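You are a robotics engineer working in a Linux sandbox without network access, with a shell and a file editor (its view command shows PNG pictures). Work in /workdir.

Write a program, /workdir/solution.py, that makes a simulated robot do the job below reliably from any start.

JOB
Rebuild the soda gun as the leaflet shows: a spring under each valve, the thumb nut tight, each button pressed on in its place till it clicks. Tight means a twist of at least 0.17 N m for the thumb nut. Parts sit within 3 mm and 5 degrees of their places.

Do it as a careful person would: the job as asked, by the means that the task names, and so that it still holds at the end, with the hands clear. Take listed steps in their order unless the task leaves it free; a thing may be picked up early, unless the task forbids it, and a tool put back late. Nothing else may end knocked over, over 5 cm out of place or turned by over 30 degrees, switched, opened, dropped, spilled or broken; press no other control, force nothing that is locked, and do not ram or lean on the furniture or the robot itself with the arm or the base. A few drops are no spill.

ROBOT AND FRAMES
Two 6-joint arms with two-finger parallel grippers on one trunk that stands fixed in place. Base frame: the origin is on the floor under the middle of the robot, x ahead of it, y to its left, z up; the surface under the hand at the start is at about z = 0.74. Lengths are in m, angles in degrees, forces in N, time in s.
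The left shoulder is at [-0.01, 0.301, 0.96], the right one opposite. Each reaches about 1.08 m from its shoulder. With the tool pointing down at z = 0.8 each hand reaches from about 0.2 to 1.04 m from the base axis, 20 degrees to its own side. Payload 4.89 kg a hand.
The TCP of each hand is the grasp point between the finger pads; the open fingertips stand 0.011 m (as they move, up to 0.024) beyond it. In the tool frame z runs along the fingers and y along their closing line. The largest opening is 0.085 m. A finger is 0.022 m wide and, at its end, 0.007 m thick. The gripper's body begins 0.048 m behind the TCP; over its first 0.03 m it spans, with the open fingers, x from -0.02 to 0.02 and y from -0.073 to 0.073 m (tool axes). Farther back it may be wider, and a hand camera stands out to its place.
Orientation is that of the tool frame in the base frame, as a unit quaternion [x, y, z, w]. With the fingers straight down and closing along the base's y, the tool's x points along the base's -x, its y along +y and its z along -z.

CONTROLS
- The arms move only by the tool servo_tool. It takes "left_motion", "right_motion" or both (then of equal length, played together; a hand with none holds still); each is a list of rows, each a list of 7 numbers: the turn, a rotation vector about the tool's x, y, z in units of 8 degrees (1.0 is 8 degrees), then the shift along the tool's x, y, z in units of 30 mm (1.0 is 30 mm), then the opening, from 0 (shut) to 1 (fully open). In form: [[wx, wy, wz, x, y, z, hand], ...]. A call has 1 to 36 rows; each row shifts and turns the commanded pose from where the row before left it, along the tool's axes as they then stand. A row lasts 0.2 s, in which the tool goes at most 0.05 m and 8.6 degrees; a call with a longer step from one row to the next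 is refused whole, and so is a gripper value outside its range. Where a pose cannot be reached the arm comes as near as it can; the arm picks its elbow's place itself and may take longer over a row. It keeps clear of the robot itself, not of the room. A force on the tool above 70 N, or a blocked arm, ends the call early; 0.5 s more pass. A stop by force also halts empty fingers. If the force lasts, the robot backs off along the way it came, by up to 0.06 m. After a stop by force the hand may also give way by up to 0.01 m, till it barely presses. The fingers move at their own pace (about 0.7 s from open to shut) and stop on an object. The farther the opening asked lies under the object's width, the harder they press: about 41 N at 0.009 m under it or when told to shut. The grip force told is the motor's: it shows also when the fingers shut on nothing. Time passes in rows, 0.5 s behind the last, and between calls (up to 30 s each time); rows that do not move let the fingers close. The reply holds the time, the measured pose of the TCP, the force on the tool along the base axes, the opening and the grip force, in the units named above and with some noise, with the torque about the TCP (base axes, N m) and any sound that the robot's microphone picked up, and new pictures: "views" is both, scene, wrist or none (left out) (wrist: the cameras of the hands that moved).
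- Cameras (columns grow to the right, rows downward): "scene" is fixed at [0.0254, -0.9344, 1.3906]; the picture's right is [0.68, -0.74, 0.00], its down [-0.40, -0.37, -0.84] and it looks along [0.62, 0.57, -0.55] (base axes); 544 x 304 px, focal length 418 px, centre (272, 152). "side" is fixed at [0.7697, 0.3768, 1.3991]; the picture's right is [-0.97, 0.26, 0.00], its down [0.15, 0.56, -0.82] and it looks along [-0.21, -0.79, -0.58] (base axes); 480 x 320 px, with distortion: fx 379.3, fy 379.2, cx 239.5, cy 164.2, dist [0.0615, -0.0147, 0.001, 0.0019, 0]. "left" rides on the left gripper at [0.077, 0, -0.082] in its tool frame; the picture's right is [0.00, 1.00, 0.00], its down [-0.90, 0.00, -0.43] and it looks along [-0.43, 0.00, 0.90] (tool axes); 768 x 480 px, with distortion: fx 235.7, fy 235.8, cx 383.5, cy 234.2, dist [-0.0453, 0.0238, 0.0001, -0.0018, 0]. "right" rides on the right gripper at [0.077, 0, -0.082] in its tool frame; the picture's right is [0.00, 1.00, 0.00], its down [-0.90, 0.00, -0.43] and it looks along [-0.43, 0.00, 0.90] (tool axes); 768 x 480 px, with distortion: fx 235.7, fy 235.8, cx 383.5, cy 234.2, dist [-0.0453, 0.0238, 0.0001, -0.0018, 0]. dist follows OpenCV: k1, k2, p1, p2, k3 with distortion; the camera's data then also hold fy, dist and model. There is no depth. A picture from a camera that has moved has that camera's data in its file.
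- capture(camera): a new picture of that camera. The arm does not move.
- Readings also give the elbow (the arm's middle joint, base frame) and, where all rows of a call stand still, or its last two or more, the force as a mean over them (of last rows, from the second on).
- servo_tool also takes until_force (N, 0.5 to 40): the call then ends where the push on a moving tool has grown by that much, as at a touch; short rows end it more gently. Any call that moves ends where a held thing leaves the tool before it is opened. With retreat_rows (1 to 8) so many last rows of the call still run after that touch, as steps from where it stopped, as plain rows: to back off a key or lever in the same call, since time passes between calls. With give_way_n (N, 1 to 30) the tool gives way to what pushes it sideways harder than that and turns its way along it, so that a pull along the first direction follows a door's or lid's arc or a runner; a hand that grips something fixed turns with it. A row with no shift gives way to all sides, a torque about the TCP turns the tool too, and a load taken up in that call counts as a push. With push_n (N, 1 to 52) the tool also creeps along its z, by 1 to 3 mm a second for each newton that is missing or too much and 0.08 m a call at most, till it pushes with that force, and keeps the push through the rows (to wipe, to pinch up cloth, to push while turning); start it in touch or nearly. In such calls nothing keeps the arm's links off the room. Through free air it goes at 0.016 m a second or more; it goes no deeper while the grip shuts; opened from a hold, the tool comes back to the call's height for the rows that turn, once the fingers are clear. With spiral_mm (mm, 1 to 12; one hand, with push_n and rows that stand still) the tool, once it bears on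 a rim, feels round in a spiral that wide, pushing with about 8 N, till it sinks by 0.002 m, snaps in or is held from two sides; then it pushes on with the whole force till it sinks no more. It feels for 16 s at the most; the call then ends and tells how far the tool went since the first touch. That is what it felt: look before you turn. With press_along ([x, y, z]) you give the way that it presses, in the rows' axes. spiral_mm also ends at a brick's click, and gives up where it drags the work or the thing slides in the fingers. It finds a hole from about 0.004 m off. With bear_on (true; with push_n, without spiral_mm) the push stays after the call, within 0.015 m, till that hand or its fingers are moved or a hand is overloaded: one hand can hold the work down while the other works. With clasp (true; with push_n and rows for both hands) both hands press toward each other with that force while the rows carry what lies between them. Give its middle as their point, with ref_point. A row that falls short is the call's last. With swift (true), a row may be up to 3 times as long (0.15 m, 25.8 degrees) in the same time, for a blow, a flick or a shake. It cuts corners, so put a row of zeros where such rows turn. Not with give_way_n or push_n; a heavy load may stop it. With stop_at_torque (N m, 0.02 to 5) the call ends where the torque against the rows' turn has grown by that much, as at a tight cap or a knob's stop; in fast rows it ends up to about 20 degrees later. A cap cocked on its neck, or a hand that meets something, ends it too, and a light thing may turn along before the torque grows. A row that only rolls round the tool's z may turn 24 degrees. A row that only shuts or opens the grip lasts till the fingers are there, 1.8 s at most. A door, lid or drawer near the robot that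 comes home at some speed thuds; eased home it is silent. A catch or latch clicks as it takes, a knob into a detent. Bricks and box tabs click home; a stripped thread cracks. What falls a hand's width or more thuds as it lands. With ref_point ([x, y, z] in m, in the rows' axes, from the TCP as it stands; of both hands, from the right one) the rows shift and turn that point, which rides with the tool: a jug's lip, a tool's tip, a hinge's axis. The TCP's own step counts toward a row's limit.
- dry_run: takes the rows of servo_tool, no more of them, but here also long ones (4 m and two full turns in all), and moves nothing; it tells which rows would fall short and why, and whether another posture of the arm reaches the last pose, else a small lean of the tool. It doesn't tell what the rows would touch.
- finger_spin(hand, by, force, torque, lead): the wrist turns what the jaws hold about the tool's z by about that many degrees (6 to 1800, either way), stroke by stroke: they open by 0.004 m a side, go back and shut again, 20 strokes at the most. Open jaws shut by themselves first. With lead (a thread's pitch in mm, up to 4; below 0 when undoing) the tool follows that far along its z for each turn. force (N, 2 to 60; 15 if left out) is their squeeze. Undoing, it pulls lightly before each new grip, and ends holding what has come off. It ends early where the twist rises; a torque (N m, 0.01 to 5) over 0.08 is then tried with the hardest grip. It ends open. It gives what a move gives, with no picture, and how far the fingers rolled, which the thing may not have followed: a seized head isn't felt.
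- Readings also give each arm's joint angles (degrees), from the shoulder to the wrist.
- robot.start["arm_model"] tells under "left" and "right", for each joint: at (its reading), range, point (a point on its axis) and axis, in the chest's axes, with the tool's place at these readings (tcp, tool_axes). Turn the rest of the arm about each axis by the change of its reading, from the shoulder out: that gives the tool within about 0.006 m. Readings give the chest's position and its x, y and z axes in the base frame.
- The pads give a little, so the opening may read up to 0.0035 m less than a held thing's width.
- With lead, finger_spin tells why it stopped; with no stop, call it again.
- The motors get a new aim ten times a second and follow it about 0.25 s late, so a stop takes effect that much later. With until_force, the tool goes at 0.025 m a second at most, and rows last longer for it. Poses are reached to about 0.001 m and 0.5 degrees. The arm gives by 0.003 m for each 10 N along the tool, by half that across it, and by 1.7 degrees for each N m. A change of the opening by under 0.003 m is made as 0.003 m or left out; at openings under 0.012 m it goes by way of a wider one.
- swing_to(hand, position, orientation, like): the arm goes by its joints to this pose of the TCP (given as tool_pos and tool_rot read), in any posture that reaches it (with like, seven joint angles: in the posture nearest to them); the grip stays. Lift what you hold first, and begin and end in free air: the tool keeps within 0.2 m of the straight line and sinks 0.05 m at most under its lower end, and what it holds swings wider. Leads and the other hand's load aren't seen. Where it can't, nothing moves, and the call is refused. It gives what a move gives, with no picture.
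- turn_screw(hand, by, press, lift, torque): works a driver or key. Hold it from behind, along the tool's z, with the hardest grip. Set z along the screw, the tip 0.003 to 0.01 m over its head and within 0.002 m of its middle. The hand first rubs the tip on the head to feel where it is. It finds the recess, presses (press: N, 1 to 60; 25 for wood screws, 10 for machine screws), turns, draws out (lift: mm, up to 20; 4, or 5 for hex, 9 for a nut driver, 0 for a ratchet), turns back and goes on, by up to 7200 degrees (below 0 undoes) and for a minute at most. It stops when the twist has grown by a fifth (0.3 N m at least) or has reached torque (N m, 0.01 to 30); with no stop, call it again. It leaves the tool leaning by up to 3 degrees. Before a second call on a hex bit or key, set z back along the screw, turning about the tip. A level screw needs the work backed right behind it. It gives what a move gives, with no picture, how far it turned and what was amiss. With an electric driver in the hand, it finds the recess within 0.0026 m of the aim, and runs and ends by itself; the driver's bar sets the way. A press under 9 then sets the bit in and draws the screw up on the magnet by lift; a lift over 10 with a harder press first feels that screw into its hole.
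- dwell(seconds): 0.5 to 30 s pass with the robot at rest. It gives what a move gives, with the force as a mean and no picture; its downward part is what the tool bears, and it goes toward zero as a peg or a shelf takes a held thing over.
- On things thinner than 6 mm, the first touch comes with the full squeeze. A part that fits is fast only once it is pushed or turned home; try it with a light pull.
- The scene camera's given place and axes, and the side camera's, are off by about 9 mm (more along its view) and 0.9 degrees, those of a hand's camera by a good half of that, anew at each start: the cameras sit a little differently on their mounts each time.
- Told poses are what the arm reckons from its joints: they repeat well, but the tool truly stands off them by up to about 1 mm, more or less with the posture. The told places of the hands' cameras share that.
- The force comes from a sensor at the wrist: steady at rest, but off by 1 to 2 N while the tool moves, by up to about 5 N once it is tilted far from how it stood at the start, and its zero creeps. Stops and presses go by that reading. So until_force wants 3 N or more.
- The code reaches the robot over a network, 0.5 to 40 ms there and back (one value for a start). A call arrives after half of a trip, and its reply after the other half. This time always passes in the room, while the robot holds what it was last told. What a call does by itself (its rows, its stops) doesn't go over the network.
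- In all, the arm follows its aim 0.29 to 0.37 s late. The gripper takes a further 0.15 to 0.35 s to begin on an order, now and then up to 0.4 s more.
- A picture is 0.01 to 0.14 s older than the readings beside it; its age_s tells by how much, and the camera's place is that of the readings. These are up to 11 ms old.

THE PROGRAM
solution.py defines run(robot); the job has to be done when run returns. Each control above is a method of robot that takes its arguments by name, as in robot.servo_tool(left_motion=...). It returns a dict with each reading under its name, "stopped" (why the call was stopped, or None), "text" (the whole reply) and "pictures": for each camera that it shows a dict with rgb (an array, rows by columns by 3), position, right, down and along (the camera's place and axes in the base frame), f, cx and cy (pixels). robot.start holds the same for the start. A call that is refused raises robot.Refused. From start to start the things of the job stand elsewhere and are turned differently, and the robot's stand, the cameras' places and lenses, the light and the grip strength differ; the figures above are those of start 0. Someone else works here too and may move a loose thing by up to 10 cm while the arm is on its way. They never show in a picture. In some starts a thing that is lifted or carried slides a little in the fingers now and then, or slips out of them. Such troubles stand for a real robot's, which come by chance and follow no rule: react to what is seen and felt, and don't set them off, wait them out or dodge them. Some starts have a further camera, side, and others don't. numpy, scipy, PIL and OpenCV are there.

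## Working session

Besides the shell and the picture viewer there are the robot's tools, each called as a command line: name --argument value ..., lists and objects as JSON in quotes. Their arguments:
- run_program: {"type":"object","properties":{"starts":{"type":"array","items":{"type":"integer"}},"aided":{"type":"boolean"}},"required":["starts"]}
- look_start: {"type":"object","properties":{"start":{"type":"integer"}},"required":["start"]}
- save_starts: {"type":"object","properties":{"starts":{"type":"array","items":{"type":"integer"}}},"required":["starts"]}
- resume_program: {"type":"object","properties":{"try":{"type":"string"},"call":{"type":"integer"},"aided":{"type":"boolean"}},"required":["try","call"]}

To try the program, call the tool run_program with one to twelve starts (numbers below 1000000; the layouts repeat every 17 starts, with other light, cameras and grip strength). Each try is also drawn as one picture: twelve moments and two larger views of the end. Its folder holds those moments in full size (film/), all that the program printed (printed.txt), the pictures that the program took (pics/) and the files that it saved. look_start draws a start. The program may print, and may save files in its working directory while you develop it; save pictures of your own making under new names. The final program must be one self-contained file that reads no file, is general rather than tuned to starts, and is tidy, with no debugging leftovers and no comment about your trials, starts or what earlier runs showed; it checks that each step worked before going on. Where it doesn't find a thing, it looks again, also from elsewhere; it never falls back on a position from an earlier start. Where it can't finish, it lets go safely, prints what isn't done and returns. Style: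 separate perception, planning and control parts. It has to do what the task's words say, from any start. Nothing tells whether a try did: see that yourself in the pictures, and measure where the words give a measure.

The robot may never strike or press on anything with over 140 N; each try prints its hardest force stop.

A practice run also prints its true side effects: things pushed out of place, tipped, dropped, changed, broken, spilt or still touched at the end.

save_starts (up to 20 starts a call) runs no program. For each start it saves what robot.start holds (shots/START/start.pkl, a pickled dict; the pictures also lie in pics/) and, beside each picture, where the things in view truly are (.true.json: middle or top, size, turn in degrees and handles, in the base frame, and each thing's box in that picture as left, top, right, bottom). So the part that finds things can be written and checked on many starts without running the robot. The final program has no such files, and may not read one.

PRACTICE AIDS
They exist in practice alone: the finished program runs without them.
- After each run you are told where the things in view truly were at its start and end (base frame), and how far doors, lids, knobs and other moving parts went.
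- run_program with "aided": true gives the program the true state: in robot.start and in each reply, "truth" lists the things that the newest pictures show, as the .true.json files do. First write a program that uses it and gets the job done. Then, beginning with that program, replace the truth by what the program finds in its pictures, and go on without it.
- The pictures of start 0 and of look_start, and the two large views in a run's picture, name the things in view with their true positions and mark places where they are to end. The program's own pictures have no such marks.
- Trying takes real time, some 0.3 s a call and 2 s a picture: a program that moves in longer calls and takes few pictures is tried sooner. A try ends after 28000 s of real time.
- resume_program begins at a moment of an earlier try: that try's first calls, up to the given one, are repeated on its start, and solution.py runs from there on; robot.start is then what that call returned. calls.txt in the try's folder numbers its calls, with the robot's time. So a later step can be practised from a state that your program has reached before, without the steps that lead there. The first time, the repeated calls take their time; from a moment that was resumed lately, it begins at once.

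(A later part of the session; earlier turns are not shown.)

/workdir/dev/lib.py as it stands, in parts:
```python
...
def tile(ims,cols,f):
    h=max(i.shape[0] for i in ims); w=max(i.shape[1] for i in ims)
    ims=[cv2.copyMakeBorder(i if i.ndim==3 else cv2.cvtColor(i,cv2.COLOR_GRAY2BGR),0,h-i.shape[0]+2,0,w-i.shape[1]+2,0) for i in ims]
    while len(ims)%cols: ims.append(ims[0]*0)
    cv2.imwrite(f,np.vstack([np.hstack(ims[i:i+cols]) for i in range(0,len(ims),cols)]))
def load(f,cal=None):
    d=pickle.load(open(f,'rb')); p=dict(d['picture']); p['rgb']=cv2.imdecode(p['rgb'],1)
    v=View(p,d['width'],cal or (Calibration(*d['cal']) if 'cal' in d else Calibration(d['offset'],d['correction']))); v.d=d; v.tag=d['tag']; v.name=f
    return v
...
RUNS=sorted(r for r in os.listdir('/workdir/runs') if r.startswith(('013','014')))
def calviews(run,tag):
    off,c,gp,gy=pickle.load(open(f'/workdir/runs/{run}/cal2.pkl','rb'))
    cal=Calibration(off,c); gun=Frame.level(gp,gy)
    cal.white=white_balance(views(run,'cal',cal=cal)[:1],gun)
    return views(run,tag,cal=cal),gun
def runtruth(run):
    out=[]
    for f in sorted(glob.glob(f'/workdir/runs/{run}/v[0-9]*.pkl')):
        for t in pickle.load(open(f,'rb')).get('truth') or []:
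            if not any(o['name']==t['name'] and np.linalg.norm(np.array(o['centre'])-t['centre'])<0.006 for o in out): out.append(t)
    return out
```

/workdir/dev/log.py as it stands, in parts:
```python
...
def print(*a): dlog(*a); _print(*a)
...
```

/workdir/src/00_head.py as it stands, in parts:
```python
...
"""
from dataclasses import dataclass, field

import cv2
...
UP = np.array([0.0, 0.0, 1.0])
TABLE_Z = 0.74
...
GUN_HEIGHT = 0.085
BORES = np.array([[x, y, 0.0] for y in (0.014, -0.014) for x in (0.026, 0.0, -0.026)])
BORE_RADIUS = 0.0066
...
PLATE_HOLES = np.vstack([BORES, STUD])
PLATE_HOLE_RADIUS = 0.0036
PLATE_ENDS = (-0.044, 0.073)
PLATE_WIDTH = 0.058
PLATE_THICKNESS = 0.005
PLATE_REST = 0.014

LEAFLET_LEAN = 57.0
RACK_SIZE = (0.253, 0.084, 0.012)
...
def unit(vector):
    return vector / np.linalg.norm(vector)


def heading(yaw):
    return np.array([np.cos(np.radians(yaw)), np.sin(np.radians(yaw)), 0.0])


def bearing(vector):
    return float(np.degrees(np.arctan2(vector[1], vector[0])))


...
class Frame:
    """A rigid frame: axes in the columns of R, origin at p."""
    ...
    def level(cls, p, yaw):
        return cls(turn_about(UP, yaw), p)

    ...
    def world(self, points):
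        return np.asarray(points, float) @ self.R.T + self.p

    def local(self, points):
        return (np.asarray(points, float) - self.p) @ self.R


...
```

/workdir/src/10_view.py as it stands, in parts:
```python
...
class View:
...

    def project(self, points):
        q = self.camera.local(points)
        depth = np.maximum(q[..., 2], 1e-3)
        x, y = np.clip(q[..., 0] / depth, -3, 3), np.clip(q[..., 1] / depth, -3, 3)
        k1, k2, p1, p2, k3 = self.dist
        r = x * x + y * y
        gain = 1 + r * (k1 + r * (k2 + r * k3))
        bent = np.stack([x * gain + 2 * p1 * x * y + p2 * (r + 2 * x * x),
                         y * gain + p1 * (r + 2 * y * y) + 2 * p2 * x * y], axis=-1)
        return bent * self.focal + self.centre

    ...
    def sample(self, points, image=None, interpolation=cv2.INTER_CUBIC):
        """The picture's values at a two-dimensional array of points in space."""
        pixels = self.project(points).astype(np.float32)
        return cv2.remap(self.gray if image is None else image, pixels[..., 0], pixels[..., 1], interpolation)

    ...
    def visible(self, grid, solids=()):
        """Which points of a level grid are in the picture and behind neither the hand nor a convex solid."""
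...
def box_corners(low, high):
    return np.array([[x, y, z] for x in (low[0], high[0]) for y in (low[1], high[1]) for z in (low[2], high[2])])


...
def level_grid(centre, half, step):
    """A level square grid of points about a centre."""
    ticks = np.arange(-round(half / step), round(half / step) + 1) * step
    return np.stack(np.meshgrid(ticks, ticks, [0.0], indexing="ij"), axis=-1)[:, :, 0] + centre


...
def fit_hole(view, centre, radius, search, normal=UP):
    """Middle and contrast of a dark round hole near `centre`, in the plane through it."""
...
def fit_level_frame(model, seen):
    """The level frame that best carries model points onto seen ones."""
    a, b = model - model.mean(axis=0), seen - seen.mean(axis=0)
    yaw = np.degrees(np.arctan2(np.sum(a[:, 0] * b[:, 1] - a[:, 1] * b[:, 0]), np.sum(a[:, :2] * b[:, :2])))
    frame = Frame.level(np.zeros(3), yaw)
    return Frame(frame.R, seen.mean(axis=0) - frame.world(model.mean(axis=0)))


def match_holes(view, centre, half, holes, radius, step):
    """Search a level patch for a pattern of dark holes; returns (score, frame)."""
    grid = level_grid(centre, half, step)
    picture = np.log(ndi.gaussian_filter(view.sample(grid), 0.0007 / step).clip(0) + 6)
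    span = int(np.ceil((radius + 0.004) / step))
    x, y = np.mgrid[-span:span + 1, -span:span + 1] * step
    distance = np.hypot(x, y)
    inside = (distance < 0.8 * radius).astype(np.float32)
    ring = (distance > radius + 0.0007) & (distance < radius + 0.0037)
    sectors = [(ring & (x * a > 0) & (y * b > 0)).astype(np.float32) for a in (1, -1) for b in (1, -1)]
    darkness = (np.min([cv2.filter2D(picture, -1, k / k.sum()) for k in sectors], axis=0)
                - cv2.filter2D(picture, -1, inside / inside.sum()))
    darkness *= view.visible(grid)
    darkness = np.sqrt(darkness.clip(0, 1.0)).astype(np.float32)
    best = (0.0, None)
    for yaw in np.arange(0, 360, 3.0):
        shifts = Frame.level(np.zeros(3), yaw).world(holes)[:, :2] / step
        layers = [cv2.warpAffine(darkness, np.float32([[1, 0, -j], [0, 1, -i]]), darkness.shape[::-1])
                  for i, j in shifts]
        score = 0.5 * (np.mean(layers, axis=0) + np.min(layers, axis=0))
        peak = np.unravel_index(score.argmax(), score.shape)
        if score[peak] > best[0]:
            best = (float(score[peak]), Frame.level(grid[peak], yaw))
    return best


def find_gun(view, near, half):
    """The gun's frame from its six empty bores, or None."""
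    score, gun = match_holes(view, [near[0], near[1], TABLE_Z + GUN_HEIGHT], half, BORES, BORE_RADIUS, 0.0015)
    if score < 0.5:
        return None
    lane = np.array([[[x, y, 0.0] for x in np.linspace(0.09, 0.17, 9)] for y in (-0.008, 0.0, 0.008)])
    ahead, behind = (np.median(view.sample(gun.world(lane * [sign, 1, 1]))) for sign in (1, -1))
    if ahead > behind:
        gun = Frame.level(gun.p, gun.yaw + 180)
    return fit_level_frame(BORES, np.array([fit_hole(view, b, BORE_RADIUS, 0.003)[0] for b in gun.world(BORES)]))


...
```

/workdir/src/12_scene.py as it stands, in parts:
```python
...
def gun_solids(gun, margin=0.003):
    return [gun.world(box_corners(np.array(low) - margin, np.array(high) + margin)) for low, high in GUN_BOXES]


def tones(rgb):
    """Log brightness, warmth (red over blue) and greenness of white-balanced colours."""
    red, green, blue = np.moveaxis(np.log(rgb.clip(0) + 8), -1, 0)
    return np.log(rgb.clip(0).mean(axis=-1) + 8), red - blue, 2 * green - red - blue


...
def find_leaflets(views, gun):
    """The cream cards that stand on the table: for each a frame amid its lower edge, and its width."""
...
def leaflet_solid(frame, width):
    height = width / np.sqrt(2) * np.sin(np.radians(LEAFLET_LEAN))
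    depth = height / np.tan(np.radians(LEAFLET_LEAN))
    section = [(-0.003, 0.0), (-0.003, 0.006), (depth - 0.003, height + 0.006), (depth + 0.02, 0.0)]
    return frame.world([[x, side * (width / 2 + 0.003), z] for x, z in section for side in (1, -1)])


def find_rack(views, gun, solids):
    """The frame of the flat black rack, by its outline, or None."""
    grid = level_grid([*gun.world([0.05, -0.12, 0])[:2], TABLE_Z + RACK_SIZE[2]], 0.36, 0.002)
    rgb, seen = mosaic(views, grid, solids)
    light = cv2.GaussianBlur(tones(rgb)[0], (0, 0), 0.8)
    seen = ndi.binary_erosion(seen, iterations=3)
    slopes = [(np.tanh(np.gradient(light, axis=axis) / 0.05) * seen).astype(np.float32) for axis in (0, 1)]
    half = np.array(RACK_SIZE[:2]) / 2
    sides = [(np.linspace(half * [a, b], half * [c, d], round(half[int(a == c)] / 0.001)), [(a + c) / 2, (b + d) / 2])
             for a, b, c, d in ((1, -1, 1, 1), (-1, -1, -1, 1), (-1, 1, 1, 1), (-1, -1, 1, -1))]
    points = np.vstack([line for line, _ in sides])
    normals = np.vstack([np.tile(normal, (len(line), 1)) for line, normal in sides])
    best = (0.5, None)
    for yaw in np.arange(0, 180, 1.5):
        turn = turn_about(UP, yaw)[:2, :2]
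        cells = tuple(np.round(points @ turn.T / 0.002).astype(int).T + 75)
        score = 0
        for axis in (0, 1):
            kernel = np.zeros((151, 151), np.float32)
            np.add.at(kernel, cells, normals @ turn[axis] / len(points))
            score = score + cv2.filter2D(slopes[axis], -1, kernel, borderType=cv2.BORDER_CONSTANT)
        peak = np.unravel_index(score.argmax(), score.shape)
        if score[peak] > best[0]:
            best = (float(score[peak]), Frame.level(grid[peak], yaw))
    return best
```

View /tmp/a.png

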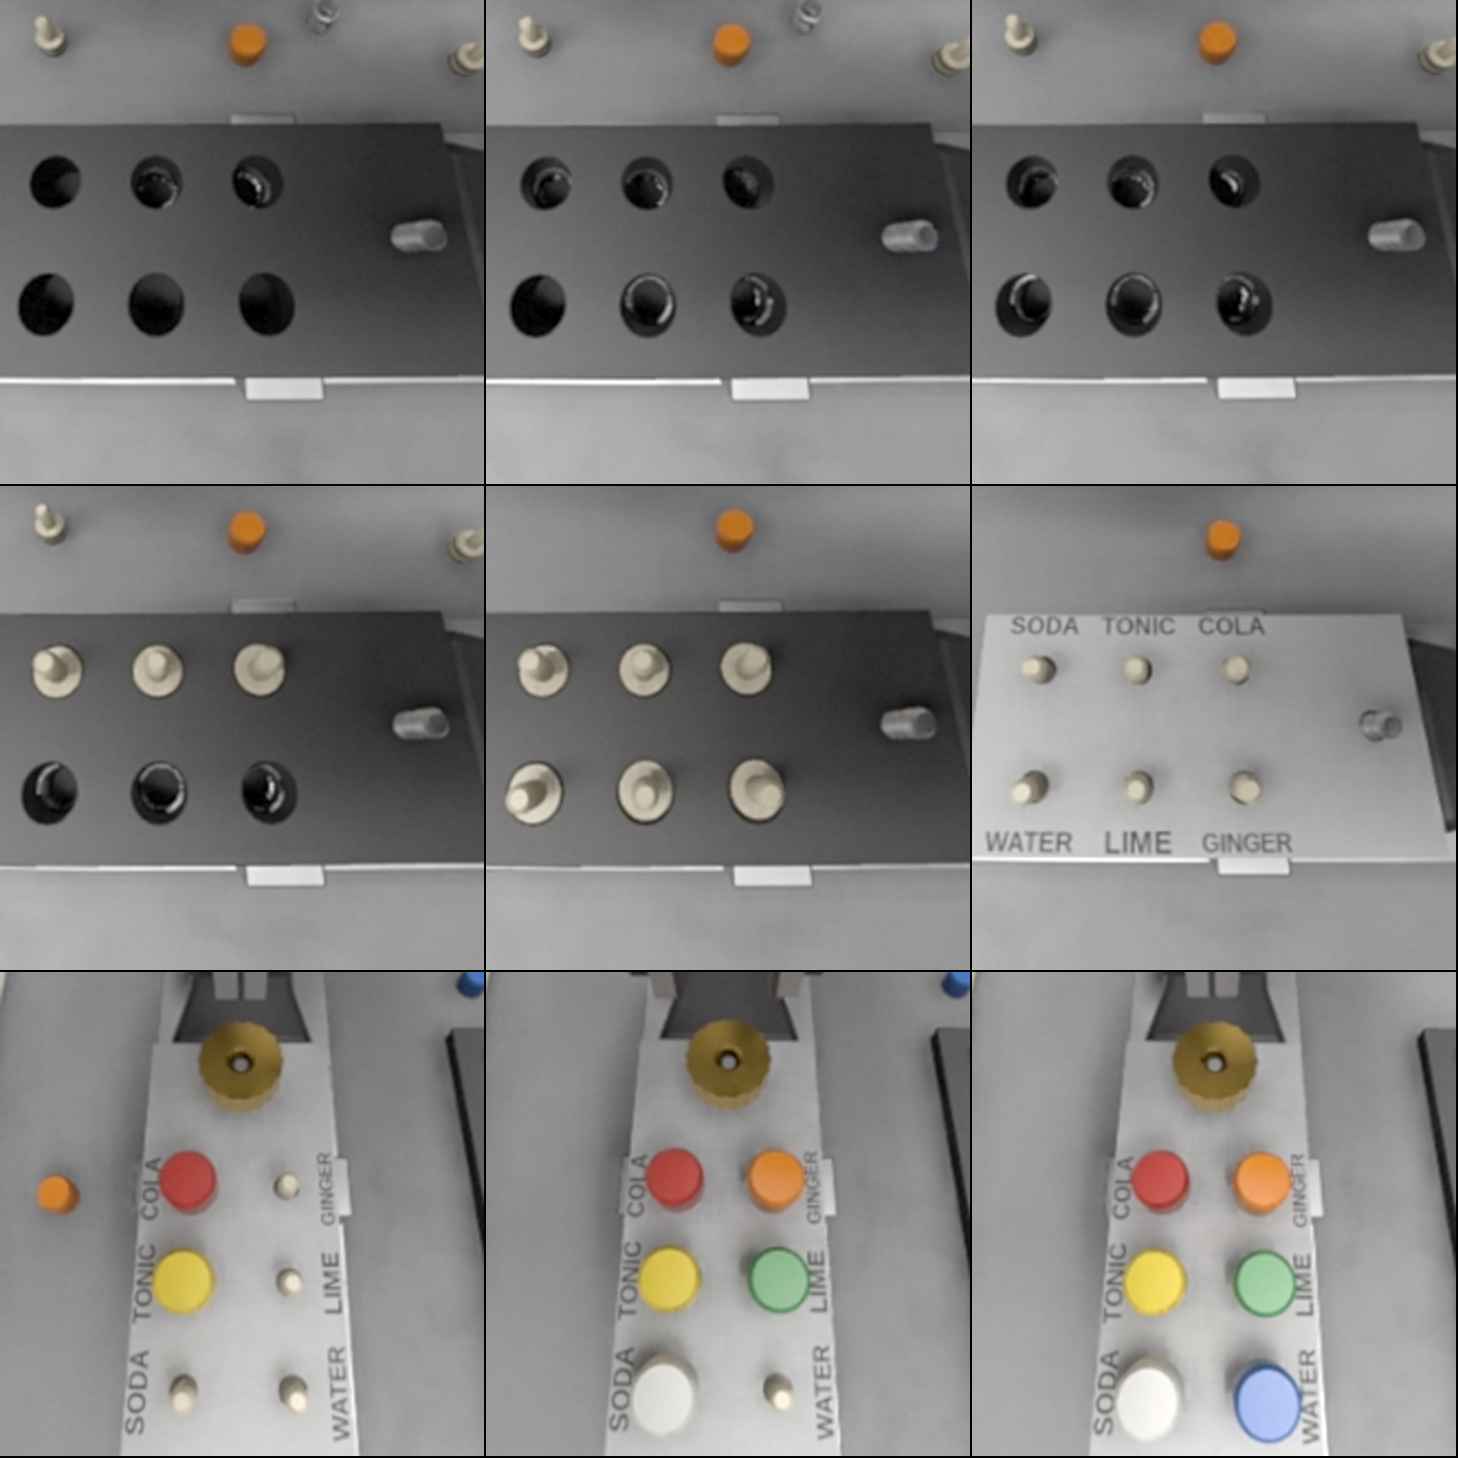

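```bash
cd /workdir && python3 - <<'EOF'
s=open('src/12_scene.py').read()
s=s.replace("    return best\n","    return best[1]\n")
s+='''

def find_plate(views, centre, half, solids=()):
    """The frame of the button plate from its seven holes, on its rest or flat on the table, or None."""
    best = (0.45, None, None)
    for view in views:
        for height in (PLATE_REST + PLATE_THICKNESS, PLATE_THICKNESS):
            grid = level_grid([centre[0], centre[1], TABLE_Z + height], half, 0.0012)
            score, frame = match_holes(view, grid, PLATE_HOLES, PLATE_HOLE_RADIUS, solids)
            if score > best[0]:
                best = (score, frame, view)
    _, frame, view = best
    return frame and refit_plate(view, frame)


def refit_plate(view, plate, search=0.002):
    """The plate's frame, its height included, from one picture of its holes; None if they don't fit."""
    seen = np.array([fit_hole(view, hole, PLATE_HOLE_RADIUS, search)[0] for hole in plate.world(PLATE_HOLES)])
    spread = [np.linalg.norm(points - points.mean(axis=0)) for points in (PLATE_HOLES, seen)]
    seen = view.camera.p + (seen - view.camera.p) * spread[0] / spread[1]
    plate = fit_level_frame(PLATE_HOLES, seen)
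    return plate if np.abs(plate.world(PLATE_HOLES) - seen).max() < 0.0012 else None


def plate_solid(plate, margin=0.0):
    return plate.world(box_corners((PLATE_ENDS[0] - margin, -PLATE_WIDTH / 2 - margin, TABLE_Z - plate.p[2]),
                                   (PLATE_ENDS[1] + margin, PLATE_WIDTH / 2 + margin, 0.0)))
'''
open('src/12_scene.py','w').write(s)
s=open('src/10_view.py').read()
s=s.replace('''def match_holes(view, centre, half, holes, radius, step):
    """Search a level patch for a pattern of dark holes; returns (score, frame)."""
    grid = level_grid(centre, half, step)
''','''def match_holes(view, grid, holes, radius, solids=()):
    """Search a level grid for a pattern of dark holes; returns (score, frame)."""
    step = grid[1, 0, 0] - grid[0, 0, 0]
''').replace("darkness *= view.visible(grid)","darkness *= view.visible(grid, solids)")
s=s.replace('''    score, gun = match_holes(view, [near[0], near[1], TABLE_Z + GUN_HEIGHT], half, BORES, BORE_RADIUS, 0.0015)
''','''    grid = level_grid([near[0], near[1], TABLE_Z + GUN_HEIGHT], half, 0.0015)
    score, gun = match_holes(view, grid, BORES, BORE_RADIUS)
''')
open('src/10_view.py','w').write(s)
EOF
cat > dev/t10.py <<'EOF'
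exec(open('/workdir/dev/lib.py').read())
import time
for run in RUNS:
    sv,gun=calviews(run,'survey'); wide=calviews(run,'over')[0]+calviews(run,'wide')[0]
    lf=find_leaflets(wide,gun); solids=gun_solids(gun)+[leaflet_solid(*l) for l in lf]
    rack=find_rack(sv,gun,solids)
    t0=time.time()
    pl=find_plate(sv[:2],gun.world([-0.12,0,0]),0.12,solids)
    tr=[t for t in runtruth(run) if t['name']=='button plate'][0]
    print(run,pl and (gun.local(pl.p),pl.world([0.0145,0,0])-tr['centre'],round(pl.yaw,1)),tr['yaw'],round(time.time()-t0,1))
    pickle.dump(([(f.p,f.yaw,w) for f,w in lf],(rack.p,rack.yaw),(pl.p,pl.yaw)),open(f'/workdir/runs/{run}/scene.pkl','wb'))
EOF
python3 dev/t10.py
```

```text
013_start1020 (array([-0.1578,  0.0135, -0.0666]), array([-0.001 , -0.0002,  0.0024]), 4.7) 5.0 1.4
013_start1021 (array([-0.1539, -0.0155, -0.0663]), array([-0.0007,  0.0002,  0.0027]), 0.2) 0.0 1.5
013_start1022 (array([-0.1109, -0.0266, -0.0664]), array([-0.0012,  0.0002,  0.0026]), 4.4) 4.0 1.6
013_start1023 (array([-0.1165, -0.0082, -0.0668]), array([-0.0021,  0.0003,  0.0022]), 7.4) 7.0 1.4
013_start1024 (array([-0.1608,  0.0171, -0.0666]), array([ 0.0005, -0.0012,  0.0024]), -4.4) -4.0 1.5
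013_start1025 (array([-0.1166,  0.0291, -0.0668]), array([-0.0015, -0.0007,  0.0022]), -9.5) -9.0 1.4
014_start1026 (array([-0.1386, -0.0192, -0.0662]), array([-0.0007,  0.0007,  0.0028]), 4.9) 5.0 1.6
014_start1027 (array([-0.1732,  0.0115, -0.0666]), array([-0.0019,  0.0001,  0.0024]), -24.2) -24.0 1.5
014_start1028 (array([-0.1543, -0.0233, -0.0665]), array([-0.0016, -0.0009,  0.0025]), 13.6) 13.0 1.6
014_start1029 (array([-0.1703, -0.0317, -0.0668]), array([ 0.0001, -0.0004,  0.0022]), 25.9) 26.0 1.2
014_start1030 (array([-0.1363, -0.021 , -0.0662]), array([-0.0017, -0.0005,  0.0028]), 29.0) 29.0 1.6
014_start1031 (array([-0.1828,  0.0109, -0.0667]), array([-0.0015,  0.0005,  0.0023]), -21.1) -21.0 1.0
014_start1032 (array([-0.1578, -0.0391, -0.0662]), array([-0.0017, -0.0001,  0.0028]), 6.6) 7.0 1.2
014_start1033 (array([-0.1353, -0.0094, -0.0662]), array([-0.0003,  0.0004,  0.0028]), 7.1) 7.0 1.6
014_start1034 (array([-0.1521, -0.025 , -0.0672]), array([-0.0014,  0.0011,  0.0018]), -20.0) -20.0 1.4
014_start1035 (array([-0.1465, -0.0426, -0.0665]), array([-0.0015,  0.0005,  0.0025]), -6.6) -7.0 1.2
014_start1036 (array([-0.1619, -0.0373, -0.0667]), array([-0.0009, -0.0005,  0.0023]), 4.9) 5.0 1.5
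```

```bash
cd /workdir && cat > src/14_parts.py <<'EOF'


def contrast(view):
    """Per pixel, 0 to 1: how sharp an edge lies there, and how strongly it is coloured."""
    layers = [cv2.GaussianBlur(layer, (0, 0), blur) * gain
              for layer, blur, gain in zip(tones(view.rgb, 30), (0.8, 1.1, 1.1), (1.0, 0.8, 0.4))]
    slope = np.sqrt(sum(cv2.Sobel(layer, -1, *order, scale=1 / 8) ** 2
                        for layer in layers for order in ((1, 0), (0, 1))))
    slope = (slope - 2 * np.percentile(slope, 30)).clip(0)
    colour = np.hypot(layers[1], layers[2])
    return slope / (slope + 0.02), ((colour - 0.04) / 0.08).clip(0, 1)
EOF
sed -i 's/^def tones(rgb):/def tones(rgb, floor=8):/; s/np.log(rgb.clip(0) + 8), -1, 0)/np.log(rgb.clip(0) + floor), -1, 0)/; s/return np.log(rgb.clip(0).mean(axis=-1) + 8), red/return np.log(rgb.clip(0).mean(axis=-1) + floor), red/' src/12_scene.py
cat >> dev/lib.py <<'EOF'
def runscene(run):
    lf,rk,pl=pickle.load(open(f'/workdir/runs/{run}/scene.pkl','rb'))
    return [(Frame.level(p,y),w) for p,y,w in lf],Frame.level(*rk),Frame.level(*pl)
EOF
cat > dev/t11.py <<'EOF'
exec(open('/workdir/dev/lib.py').read())
ims=[]
for run in [RUNS[int(a)] for a in sys.argv[1:]]:
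    sv,gun=calviews(run,'survey'); lf,rack,pl=runscene(run)
    solids=gun_solids(gun)+[leaflet_solid(*l) for l in lf]+[plate_solid(pl,0.003)]
    grid=level_grid([0.70,-0.25,0.747],0.5,0.0015)
    tot=np.zeros(grid.shape[:2]); acc=np.zeros(grid.shape[:2]+(2,))
    for v in sv:
        e,c=contrast(v); w=v.visible(grid,solids)/np.linalg.norm(grid-v.camera.p,axis=-1)**6
        acc+=w[...,None]*np.stack([v.sample(grid,e),v.sample(grid,c)],-1); tot+=w
    acc/=np.maximum(tot,1e-9)[...,None]
    im=np.stack([acc[...,1],acc[...,0],acc[...,0]],-1)*255
    ims.append(cv2.resize(im.clip(0,255).astype(np.uint8)[::-1,::-1][70:-70],None,fx=1.25,fy=1.25))
tile(ims,2,'/tmp/a.png')
EOF
python3 dev/t11.py 0 6 9 15
```

```text
(no output)
```

View /tmp/a.png

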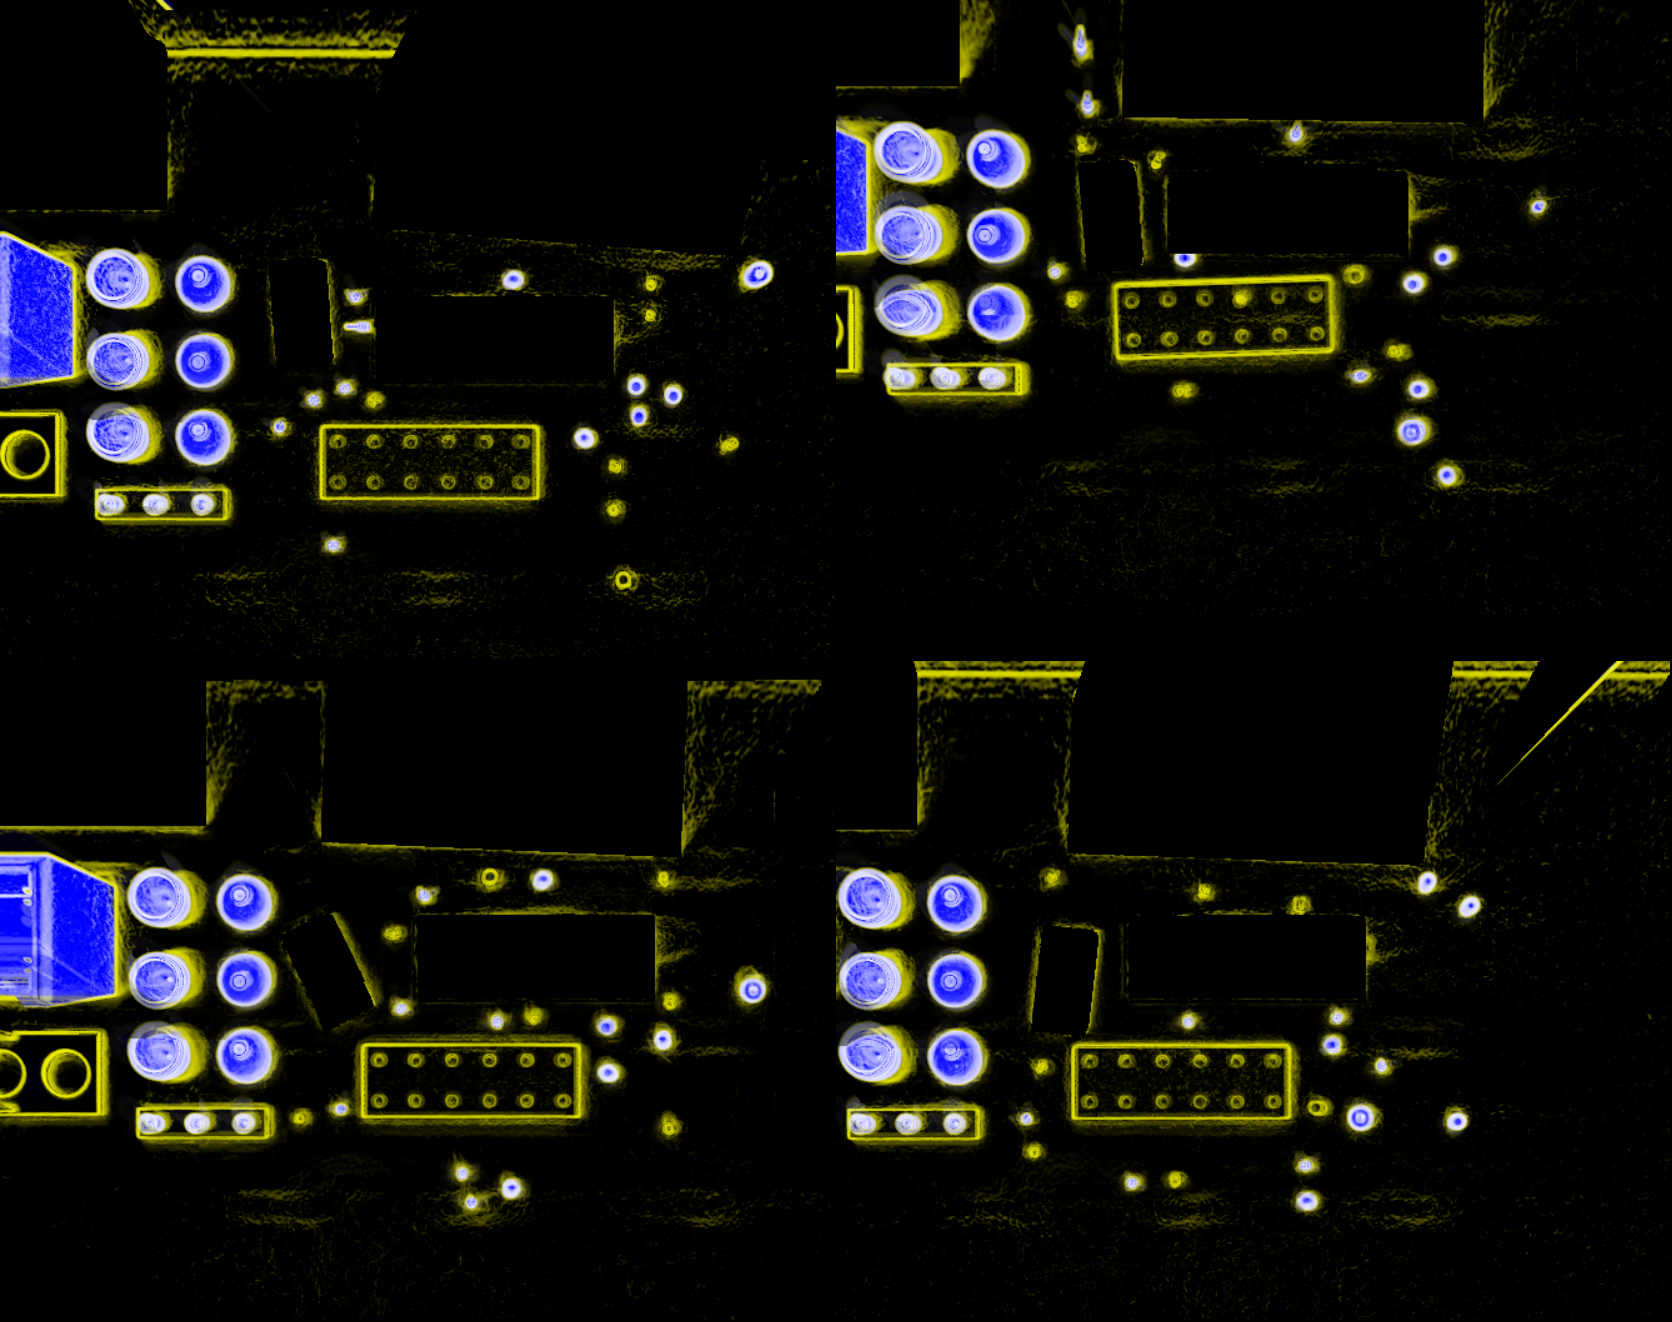

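```bash
cd /workdir && python3 - <<'EOF'
s=open('src/00_head.py').read()
s=s.replace("from dataclasses import dataclass, field\n","from dataclasses import dataclass, field, replace\nfrom functools import cached_property\n")
s=s.replace('''LEAFLET_LEAN''','''# The small parts as stacks of cylinders (radius, from, to) along their axes.
SHAPES = {"spring": [(0.006, 0.0, 0.016)],
          "spool": [(0.006, 0.0, 0.013), (0.003, 0.013, 0.028)],
          "nut": [(0.0125, 0.0, 0.016)],
          "button": [(0.008, 0.0, 0.014)]}
# The buttons in the order of BORES, as on the leaflet.
BUTTONS = ("red", "yellow", "white", "orange", "green", "blue")
BUTTON_HUES = {"red": 2.0, "orange": 28.0, "yellow": 52.0, "green": 130.0, "blue": 220.0}

LEAFLET_LEAN''',1)
open('src/00_head.py','w').write(s)
s=open('src/10_view.py').read()
s=s.replace('''    def project(self, points):''','''    @cached_property
    def edges(self):
        layers = zip(tones(self.rgb, 30), (0.8, 1.1, 1.1), (1.0, 0.6, 0.3))
        return edge_field([cv2.GaussianBlur(layer, (0, 0), blur) * gain for layer, blur, gain in layers])

    def scale(self, point):
        """Pixels per metre at a point."""
        return self.focal[0] / max(self.camera.local(point)[2], 0.02)

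    def project(self, points):''',1)
open('src/10_view.py','w').write(s)
EOF
cat > src/14_parts.py <<'EOF'


@dataclass(eq=False)
class Part:
    """A small loose part; a button goes by its colour."""
    name: str
    centre: np.ndarray
    axis: np.ndarray = field(default_factory=UP.copy)    # from its foot to its top
    score: float = 0.0

    kind = property(lambda self: "button" if self.name in BUTTONS else self.name)
    length = property(lambda self: SHAPES[self.kind][-1][2])
    radius = property(lambda self: SHAPES[self.kind][0][0])
    lying = property(lambda self: abs(self.axis[2]) < 0.5)

    def along(self, height):
        """The point of its axis at some height over its foot."""
        return self.centre + self.axis * (height - self.length / 2)

    def circle(self, radius, height, count=24):
        across = unit(np.cross(self.axis, [0.6, 0.7, 0.4]))
        angles = np.linspace(0, 2 * np.pi, count, endpoint=False)[:, None]
        return self.along(height) + radius * (np.cos(angles) * across + np.sin(angles) * np.cross(self.axis, across))

    def resting(self, level, axis):
        """The same part lying or standing on a level."""
        height = self.radius if abs(axis[2]) < 0.5 else self.length / 2
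        return replace(self, centre=np.array([*self.centre[:2], level + height]), axis=axis)


def edge_field(layers):
    """Oriented edge strength that saturates at 1, as the three entries of a structure tensor."""
    across, down = ([cv2.Sobel(layer, -1, *order, scale=1 / 8) for layer in layers] for order in ((1, 0), (0, 1)))
    tensor = np.dstack([sum(a * a for a in across), sum(d * d for d in down),
                        2 ** 0.5 * sum(a * d for a, d in zip(across, down))])
    power = tensor[..., 0] + tensor[..., 1] + 1e-12
    slope = np.sqrt(power)
    slope = (slope - 2 * np.percentile(slope[::3, ::3], 30)).clip(0)
    return (tensor * (slope / (slope + 0.025) / power)[..., None]).astype(np.float32)


def draw_part(view, part, origin, size):
    """A shaded sketch of a part and its silhouette, in a square patch of a picture."""
    canvas, silhouette = np.zeros((2, 4 * size, 4 * size), np.uint8)

    def polygon(*circles):
        pixels = (view.project(np.vstack(circles)) - origin + 0.5) * 4 - 0.5
        return cv2.convexHull(np.round(pixels * 16).astype(np.int32))

    top_first = (view.camera.p - part.centre) @ part.axis > 0
    for radius, low, high in SHAPES[part.kind][::1 if top_first else -1]:
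        body = polygon(part.circle(radius, low), part.circle(radius, high))
        cv2.fillConvexPoly(silhouette, body, 255, shift=4)
        if part.kind == "spring":
            wire = max(1, round(4 * 0.0011 * view.scale(part.centre)))
            for height in np.linspace(low + 0.0005, high - 0.0005, 5):
                cv2.polylines(canvas, [polygon(part.circle(radius - 0.0006, height))], True, 130, wire, shift=4)
            continue
        end = high if top_first else low
        cv2.fillConvexPoly(canvas, body, 60, shift=4)
        cv2.fillConvexPoly(canvas, polygon(part.circle(radius, end)), 90, shift=4)
        if part.kind == "nut" or part.kind == "button" and not top_first:
            cv2.fillConvexPoly(canvas, polygon(part.circle(0.0033, end)), 0, shift=4)
    sketch, silhouette = (cv2.resize(image, (size, size), interpolation=cv2.INTER_AREA).astype(np.float32) / 255
                          for image in (canvas, silhouette))
    return cv2.GaussianBlur(sketch, (0, 0), 1.1), silhouette


def match_part(view, part, shifts):
    """How well a part's edges explain a picture (0 to 1), for each of a grid of shifts."""
    scale = view.scale(part.centre)
    half, reach = int(0.027 * scale) + 4, int(1.6 * np.abs(shifts).max() * scale) + 3
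    middle = view.project(part.centre)
    origin = np.round(middle) - half
    sketch, silhouette = draw_part(view, part, origin, 2 * half + 1)
    template = edge_field([sketch])
    window = (ndi.distance_transform_edt(silhouette < 0.5) < 0.003 * scale + 1.5).astype(np.float32)
    cut = np.float32([[1, 0, reach - origin[0]], [0, 1, reach - origin[1]]])
    patch = cv2.warpAffine(view.edges, cut, (2 * (half + reach) + 1,) * 2, flags=cv2.INTER_NEAREST)
    energy = np.sum(template ** 2)
    overlap = cv2.matchTemplate(patch, template, cv2.TM_CCORR)
    present = cv2.matchTemplate(np.sum(patch ** 2, axis=2), window, cv2.TM_CCORR).clip(0)
    score = overlap / np.sqrt(energy * (present + 0.1 * energy))
    pixels = view.project(part.centre + shifts) - middle + reach
    return ndi.map_coordinates(score, [pixels[..., 1], pixels[..., 0]], order=3, mode="nearest")


def slide_part(views, part, reach):
    """The part shifted on its level to where it best explains the pictures."""
    shifts = level_grid(np.zeros(3), reach, reach / 12)
    weights = np.array([np.linalg.norm(part.centre - view.camera.p) ** -3 for view in views])
    score = sum(weight * match_part(view, part, shifts) for view, weight in zip(views, weights / weights.sum()))
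    peak = np.unravel_index(score.argmax(), score.shape)
    return replace(part, centre=part.centre + shifts[peak], score=float(score[peak]))


def attitudes(views, part, level):
    """The best fit of a part standing on a level, and the best one of it lying there."""
    ends = (UP, -UP) if part.kind == "button" else (UP,)
    standing = max((slide_part(views, part.resting(level, axis), 0.009) for axis in ends), key=lambda fit: fit.score)
    span = 360 if part.kind in ("spool", "button") else 180
    lying = max((slide_part(views, part.resting(level, heading(yaw)), 0.012) for yaw in range(0, span, 20)),
                key=lambda fit: fit.score)
    yaw = bearing(lying.axis)
    lying = max((slide_part(views, replace(lying, axis=heading(yaw + turn)), 0.002) for turn in range(-12, 13, 4)),
                key=lambda fit: fit.score)
    return slide_part(views, standing, 0.002), lying


def roundness(view, height):
    """Per pixel: how much there are edges in all directions within a small part's width."""
    blur = 0.0045 * view.focal[0] / (view.camera.p[2] - height)
    xx, yy, xy = np.moveaxis(cv2.GaussianBlur(view.edges, (0, 0), blur), -1, 0)
    return xx + yy - np.sqrt((xx - yy) ** 2 + 2 * xy ** 2)
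EOF
cat > dev/t11.py <<'EOF'
exec(open('/workdir/dev/lib.py').read())
ims=[]
for run in [RUNS[int(a)] for a in sys.argv[1:]]:
    sv,gun=calviews(run,'survey'); lf,rack,pl=runscene(run)
    gs=gun_solids(gun); del gs[4]
    solids=gs+[leaflet_solid(*l) for l in lf]+[plate_solid(pl,0.003)]
    grid=level_grid([0.70,-0.25,0.747],0.5,0.002)
    tot=np.zeros(grid.shape[:2]); acc=np.zeros(grid.shape[:2])
    for v in sv:
        w=v.visible(grid,solids)/np.linalg.norm(grid-v.camera.p,axis=-1)**6
        acc+=w*v.sample(grid,roundness(v,0.747)); tot+=w
    acc/=np.maximum(tot,1e-9)
    im=acc*700+(tot==0)*40
    ims.append(cv2.resize(im.clip(0,255).astype(np.uint8)[::-1,::-1][50:-50],None,fx=1.5,fy=1.5))
tile(ims,2,'/tmp/a.png')
EOF
python3 dev/t11.py 0 6 9 15
cat > dev/t12.py <<'EOF'
exec(open('/workdir/dev/lib.py').read())
import time
NAME={'valve spring':'spring','valve spool':'spool','thumb nut':'nut'}
res={}
for run in RUNS:
    sv,gun=calviews(run,'survey'); lf,rack,pl=runscene(run)
    gs=gun_solids(gun); del gs[4]
    solids=gs+[leaflet_solid(*l) for l in lf]+[plate_solid(pl,0.0)]
    for t in runtruth(run):
        if 'plate' in t['name']: continue
        name=NAME.get(t['name'],t['name'].split()[0]); c=np.array(t['centre'])
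        g=level_grid(c,0.008,0.004)
        vs=sorted([v for v in sv if v.visible(g,solids).all()],key=lambda v:np.linalg.norm(v.camera.p-c))[:3]
        if not vs: print(run,name,c,'hidden'); continue
        lev=t['foot_top_z'][0] if t['tilt']<45 else 0.74
        t0=time.time(); a,b=attitudes(vs,Part(name,c+[0.002,-0.002,0]),lev); dt=time.time()-t0
        e=(a.centre-c)[:2]*1000
        res.setdefault(name,[]).append([*e,a.score,b.score,dt])
        if t['tilt']>5 or b.score>a.score-0.01 or np.abs(e).max()>2 or lev!=0.74 or a.axis[2]<0: print(run,name,c,t['tilt'],t['yaw'],lev,len(vs),'err',e.round(1),round(a.score,2),a.axis[2],'lying',round(b.score,2),round(bearing(b.axis)),((b.centre-c)*1000).round(1))
for k,r in res.items():
    r=np.array(r); print(k,len(r),'mean',r.mean(0),'sd',r.std(0),'min',r[:,2].min())
EOF
python3 dev/t12.py
```

```text
013_start1020 spool [ 0.704 -0.178  0.746] 90 178.0 0.74 3 err [-1.4 -9.1] 0.52 1.0 lying 0.7 88 [-0.8 -1.2  0. ]
013_start1021 spool [ 0.661 -0.132  0.746] 90 2.0 0.74 3 err [ 0.9 -7.4] 0.47 1.0 lying 0.63 92 [ 0.5 -1.7  0. ]
013_start1022 spring [ 0.932 -0.071  0.748] 0 -63.0 0.74 1 err [-1.8 -1.8] 0.62 1.0 lying 0.66 160 [-3.7 -5.3 -2. ]
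013_start1022 spring [ 0.684 -0.615  0.748] 0 81.0 0.74 2 err [0.5 1.8] 0.59 1.0 lying 0.61 60 [ 2.2  0.  -2. ]
013_start1023 spring [ 0.788 -0.344  0.748] 0 113.0 0.74 3 err [-1.2  1.7] 0.49 1.0 lying 0.52 68 [ 0.   1.7 -2. ]
013_start1024 spring [ 0.803 -0.336  0.748] 0 140.0 0.74 2 err [ 0.5 -1.4] 0.54 1.0 lying 0.57 92 [ 1.5 -3.7 -2. ]
013_start1024 spool [ 0.585 -0.295  0.762] 0 108.0 0.748 3 err [ 0.1 -1.1] 0.78 1.0 lying 0.52 -76 [ 2.7 -8.8 -8. ]
013_start1025 spring [ 0.715 -0.115  0.748] 0 137.0 0.74 3 err [ 0.7 -2.7] 0.58 1.0 lying 0.53 88 [-0.5 -2.2 -2. ]
014_start1026 spring [ 0.626 -0.167  0.748] 0 143.0 0.74 3 err [0.1 2.3] 0.59 1.0 lying 0.58 92 [ 0.3  0.3 -2. ]
014_start1026 spring [ 0.738 -0.237  0.756] 0 -43.0 0.748 3 err [-0.4  0.8] 0.67 1.0 lying 0.54 108 [-0.8 -2.  -2. ]
014_start1026 spring [ 0.673 -0.423  0.748] 0 112.0 0.74 3 err [-0.4  2.5] 0.55 1.0 lying 0.56 88 [ 0.5 -1.3 -2. ]
014_start1027 spool [ 0.899 -0.14   0.754] 0 -63.0 0.74 2 err [-2.5  1.3] 0.7 1.0 lying 0.53 -16 [ 5.8 -2.8 -8. ]
014_start1027 spring [ 0.929 -0.28   0.748] 0 40.0 0.74 3 err [-3.2  0.7] 0.49 1.0 lying 0.5 80 [ 0.2 -0.3 -2. ]
014_start1027 spring [ 0.909 -0.237  0.748] 0 -110.0 0.74 1 err [-0.2 -2.6] 0.57 1.0 lying 0.6 84 [ 0.8 -1.8 -2. ]
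014_start1027 spring [ 0.914 -0.196  0.748] 0 -2.0 0.74 3 err [-0.8 -1.3] 0.5 1.0 lying 0.51 88 [ 0.7 -4.7 -2. ]
014_start1027 spring [ 0.694 -0.49   0.748] 0 176.0 0.74 3 err [-1.6 -0.3] 0.56 1.0 lying 0.56 88 [-1.5 -4.7 -2. ]
014_start1028 spring [ 0.54  -0.315  0.748] 0 153.0 0.74 3 err [-0.4  0.4] 0.51 1.0 lying 0.51 100 [-0.3 -1.  -2. ]
014_start1034 spring [ 0.834 -0.314  0.748] 0 -131.0 0.74 3 err [-0.5 -0.5] 0.53 1.0 lying 0.53 108 [-1.2 -1.5 -2. ]
014_start1035 spring [ 0.803 -0.307  0.746] 90 87.0 0.74 2 err [-0.9 -1.7] 0.52 1.0 lying 0.62 -4 [-1.8  1.3  0. ]
014_start1036 spring [ 0.693 -0.441  0.748] 0 43.0 0.74 3 err [-0.1  0.5] 0.56 1.0 lying 0.57 92 [ 0.8 -0.8 -2. ]
spring 102 mean [-0.1471 -0.0866  0.5842  0.5325  0.2805] sd [0.8002 0.9036 0.0384 0.0352 0.0777] min 0.488293973417296
spool 102 mean [-0.3243  0.058   0.7301  0.5037  0.3858] sd [0.6814 1.3202 0.0432 0.0489 0.0999] min 0.4745968625682008
nut 17 mean [-0.299   0.2157  0.8664  0.6458  0.2204] sd [0.5638 0.5355 0.0152 0.0345 0.057 ] min 0.838668187137337
white 17 mean [-0.3284  0.1961  0.7422  0.6297  0.3388] sd [0.5141 0.6703 0.0262 0.0447 0.1099] min 0.6957980637979978
yellow 17 mean [-0.3775  0.3137  0.876   0.7466  0.3497] sd [0.6024 0.6324 0.018  0.0299 0.091 ] min 0.8371715343464969
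red 4 mean [-0.25   -0.0625  0.8766  0.7524  0.3622] sd [0.1179 0.5082 0.0177 0.0259 0.033 ] min 0.8556973966755823
blue 2 mean [-0.1667  0.1667  0.8831  0.7587  0.4103] sd [0.5    0.5    0.003  0.0317 0.025 ] min 0.880148399667061
```

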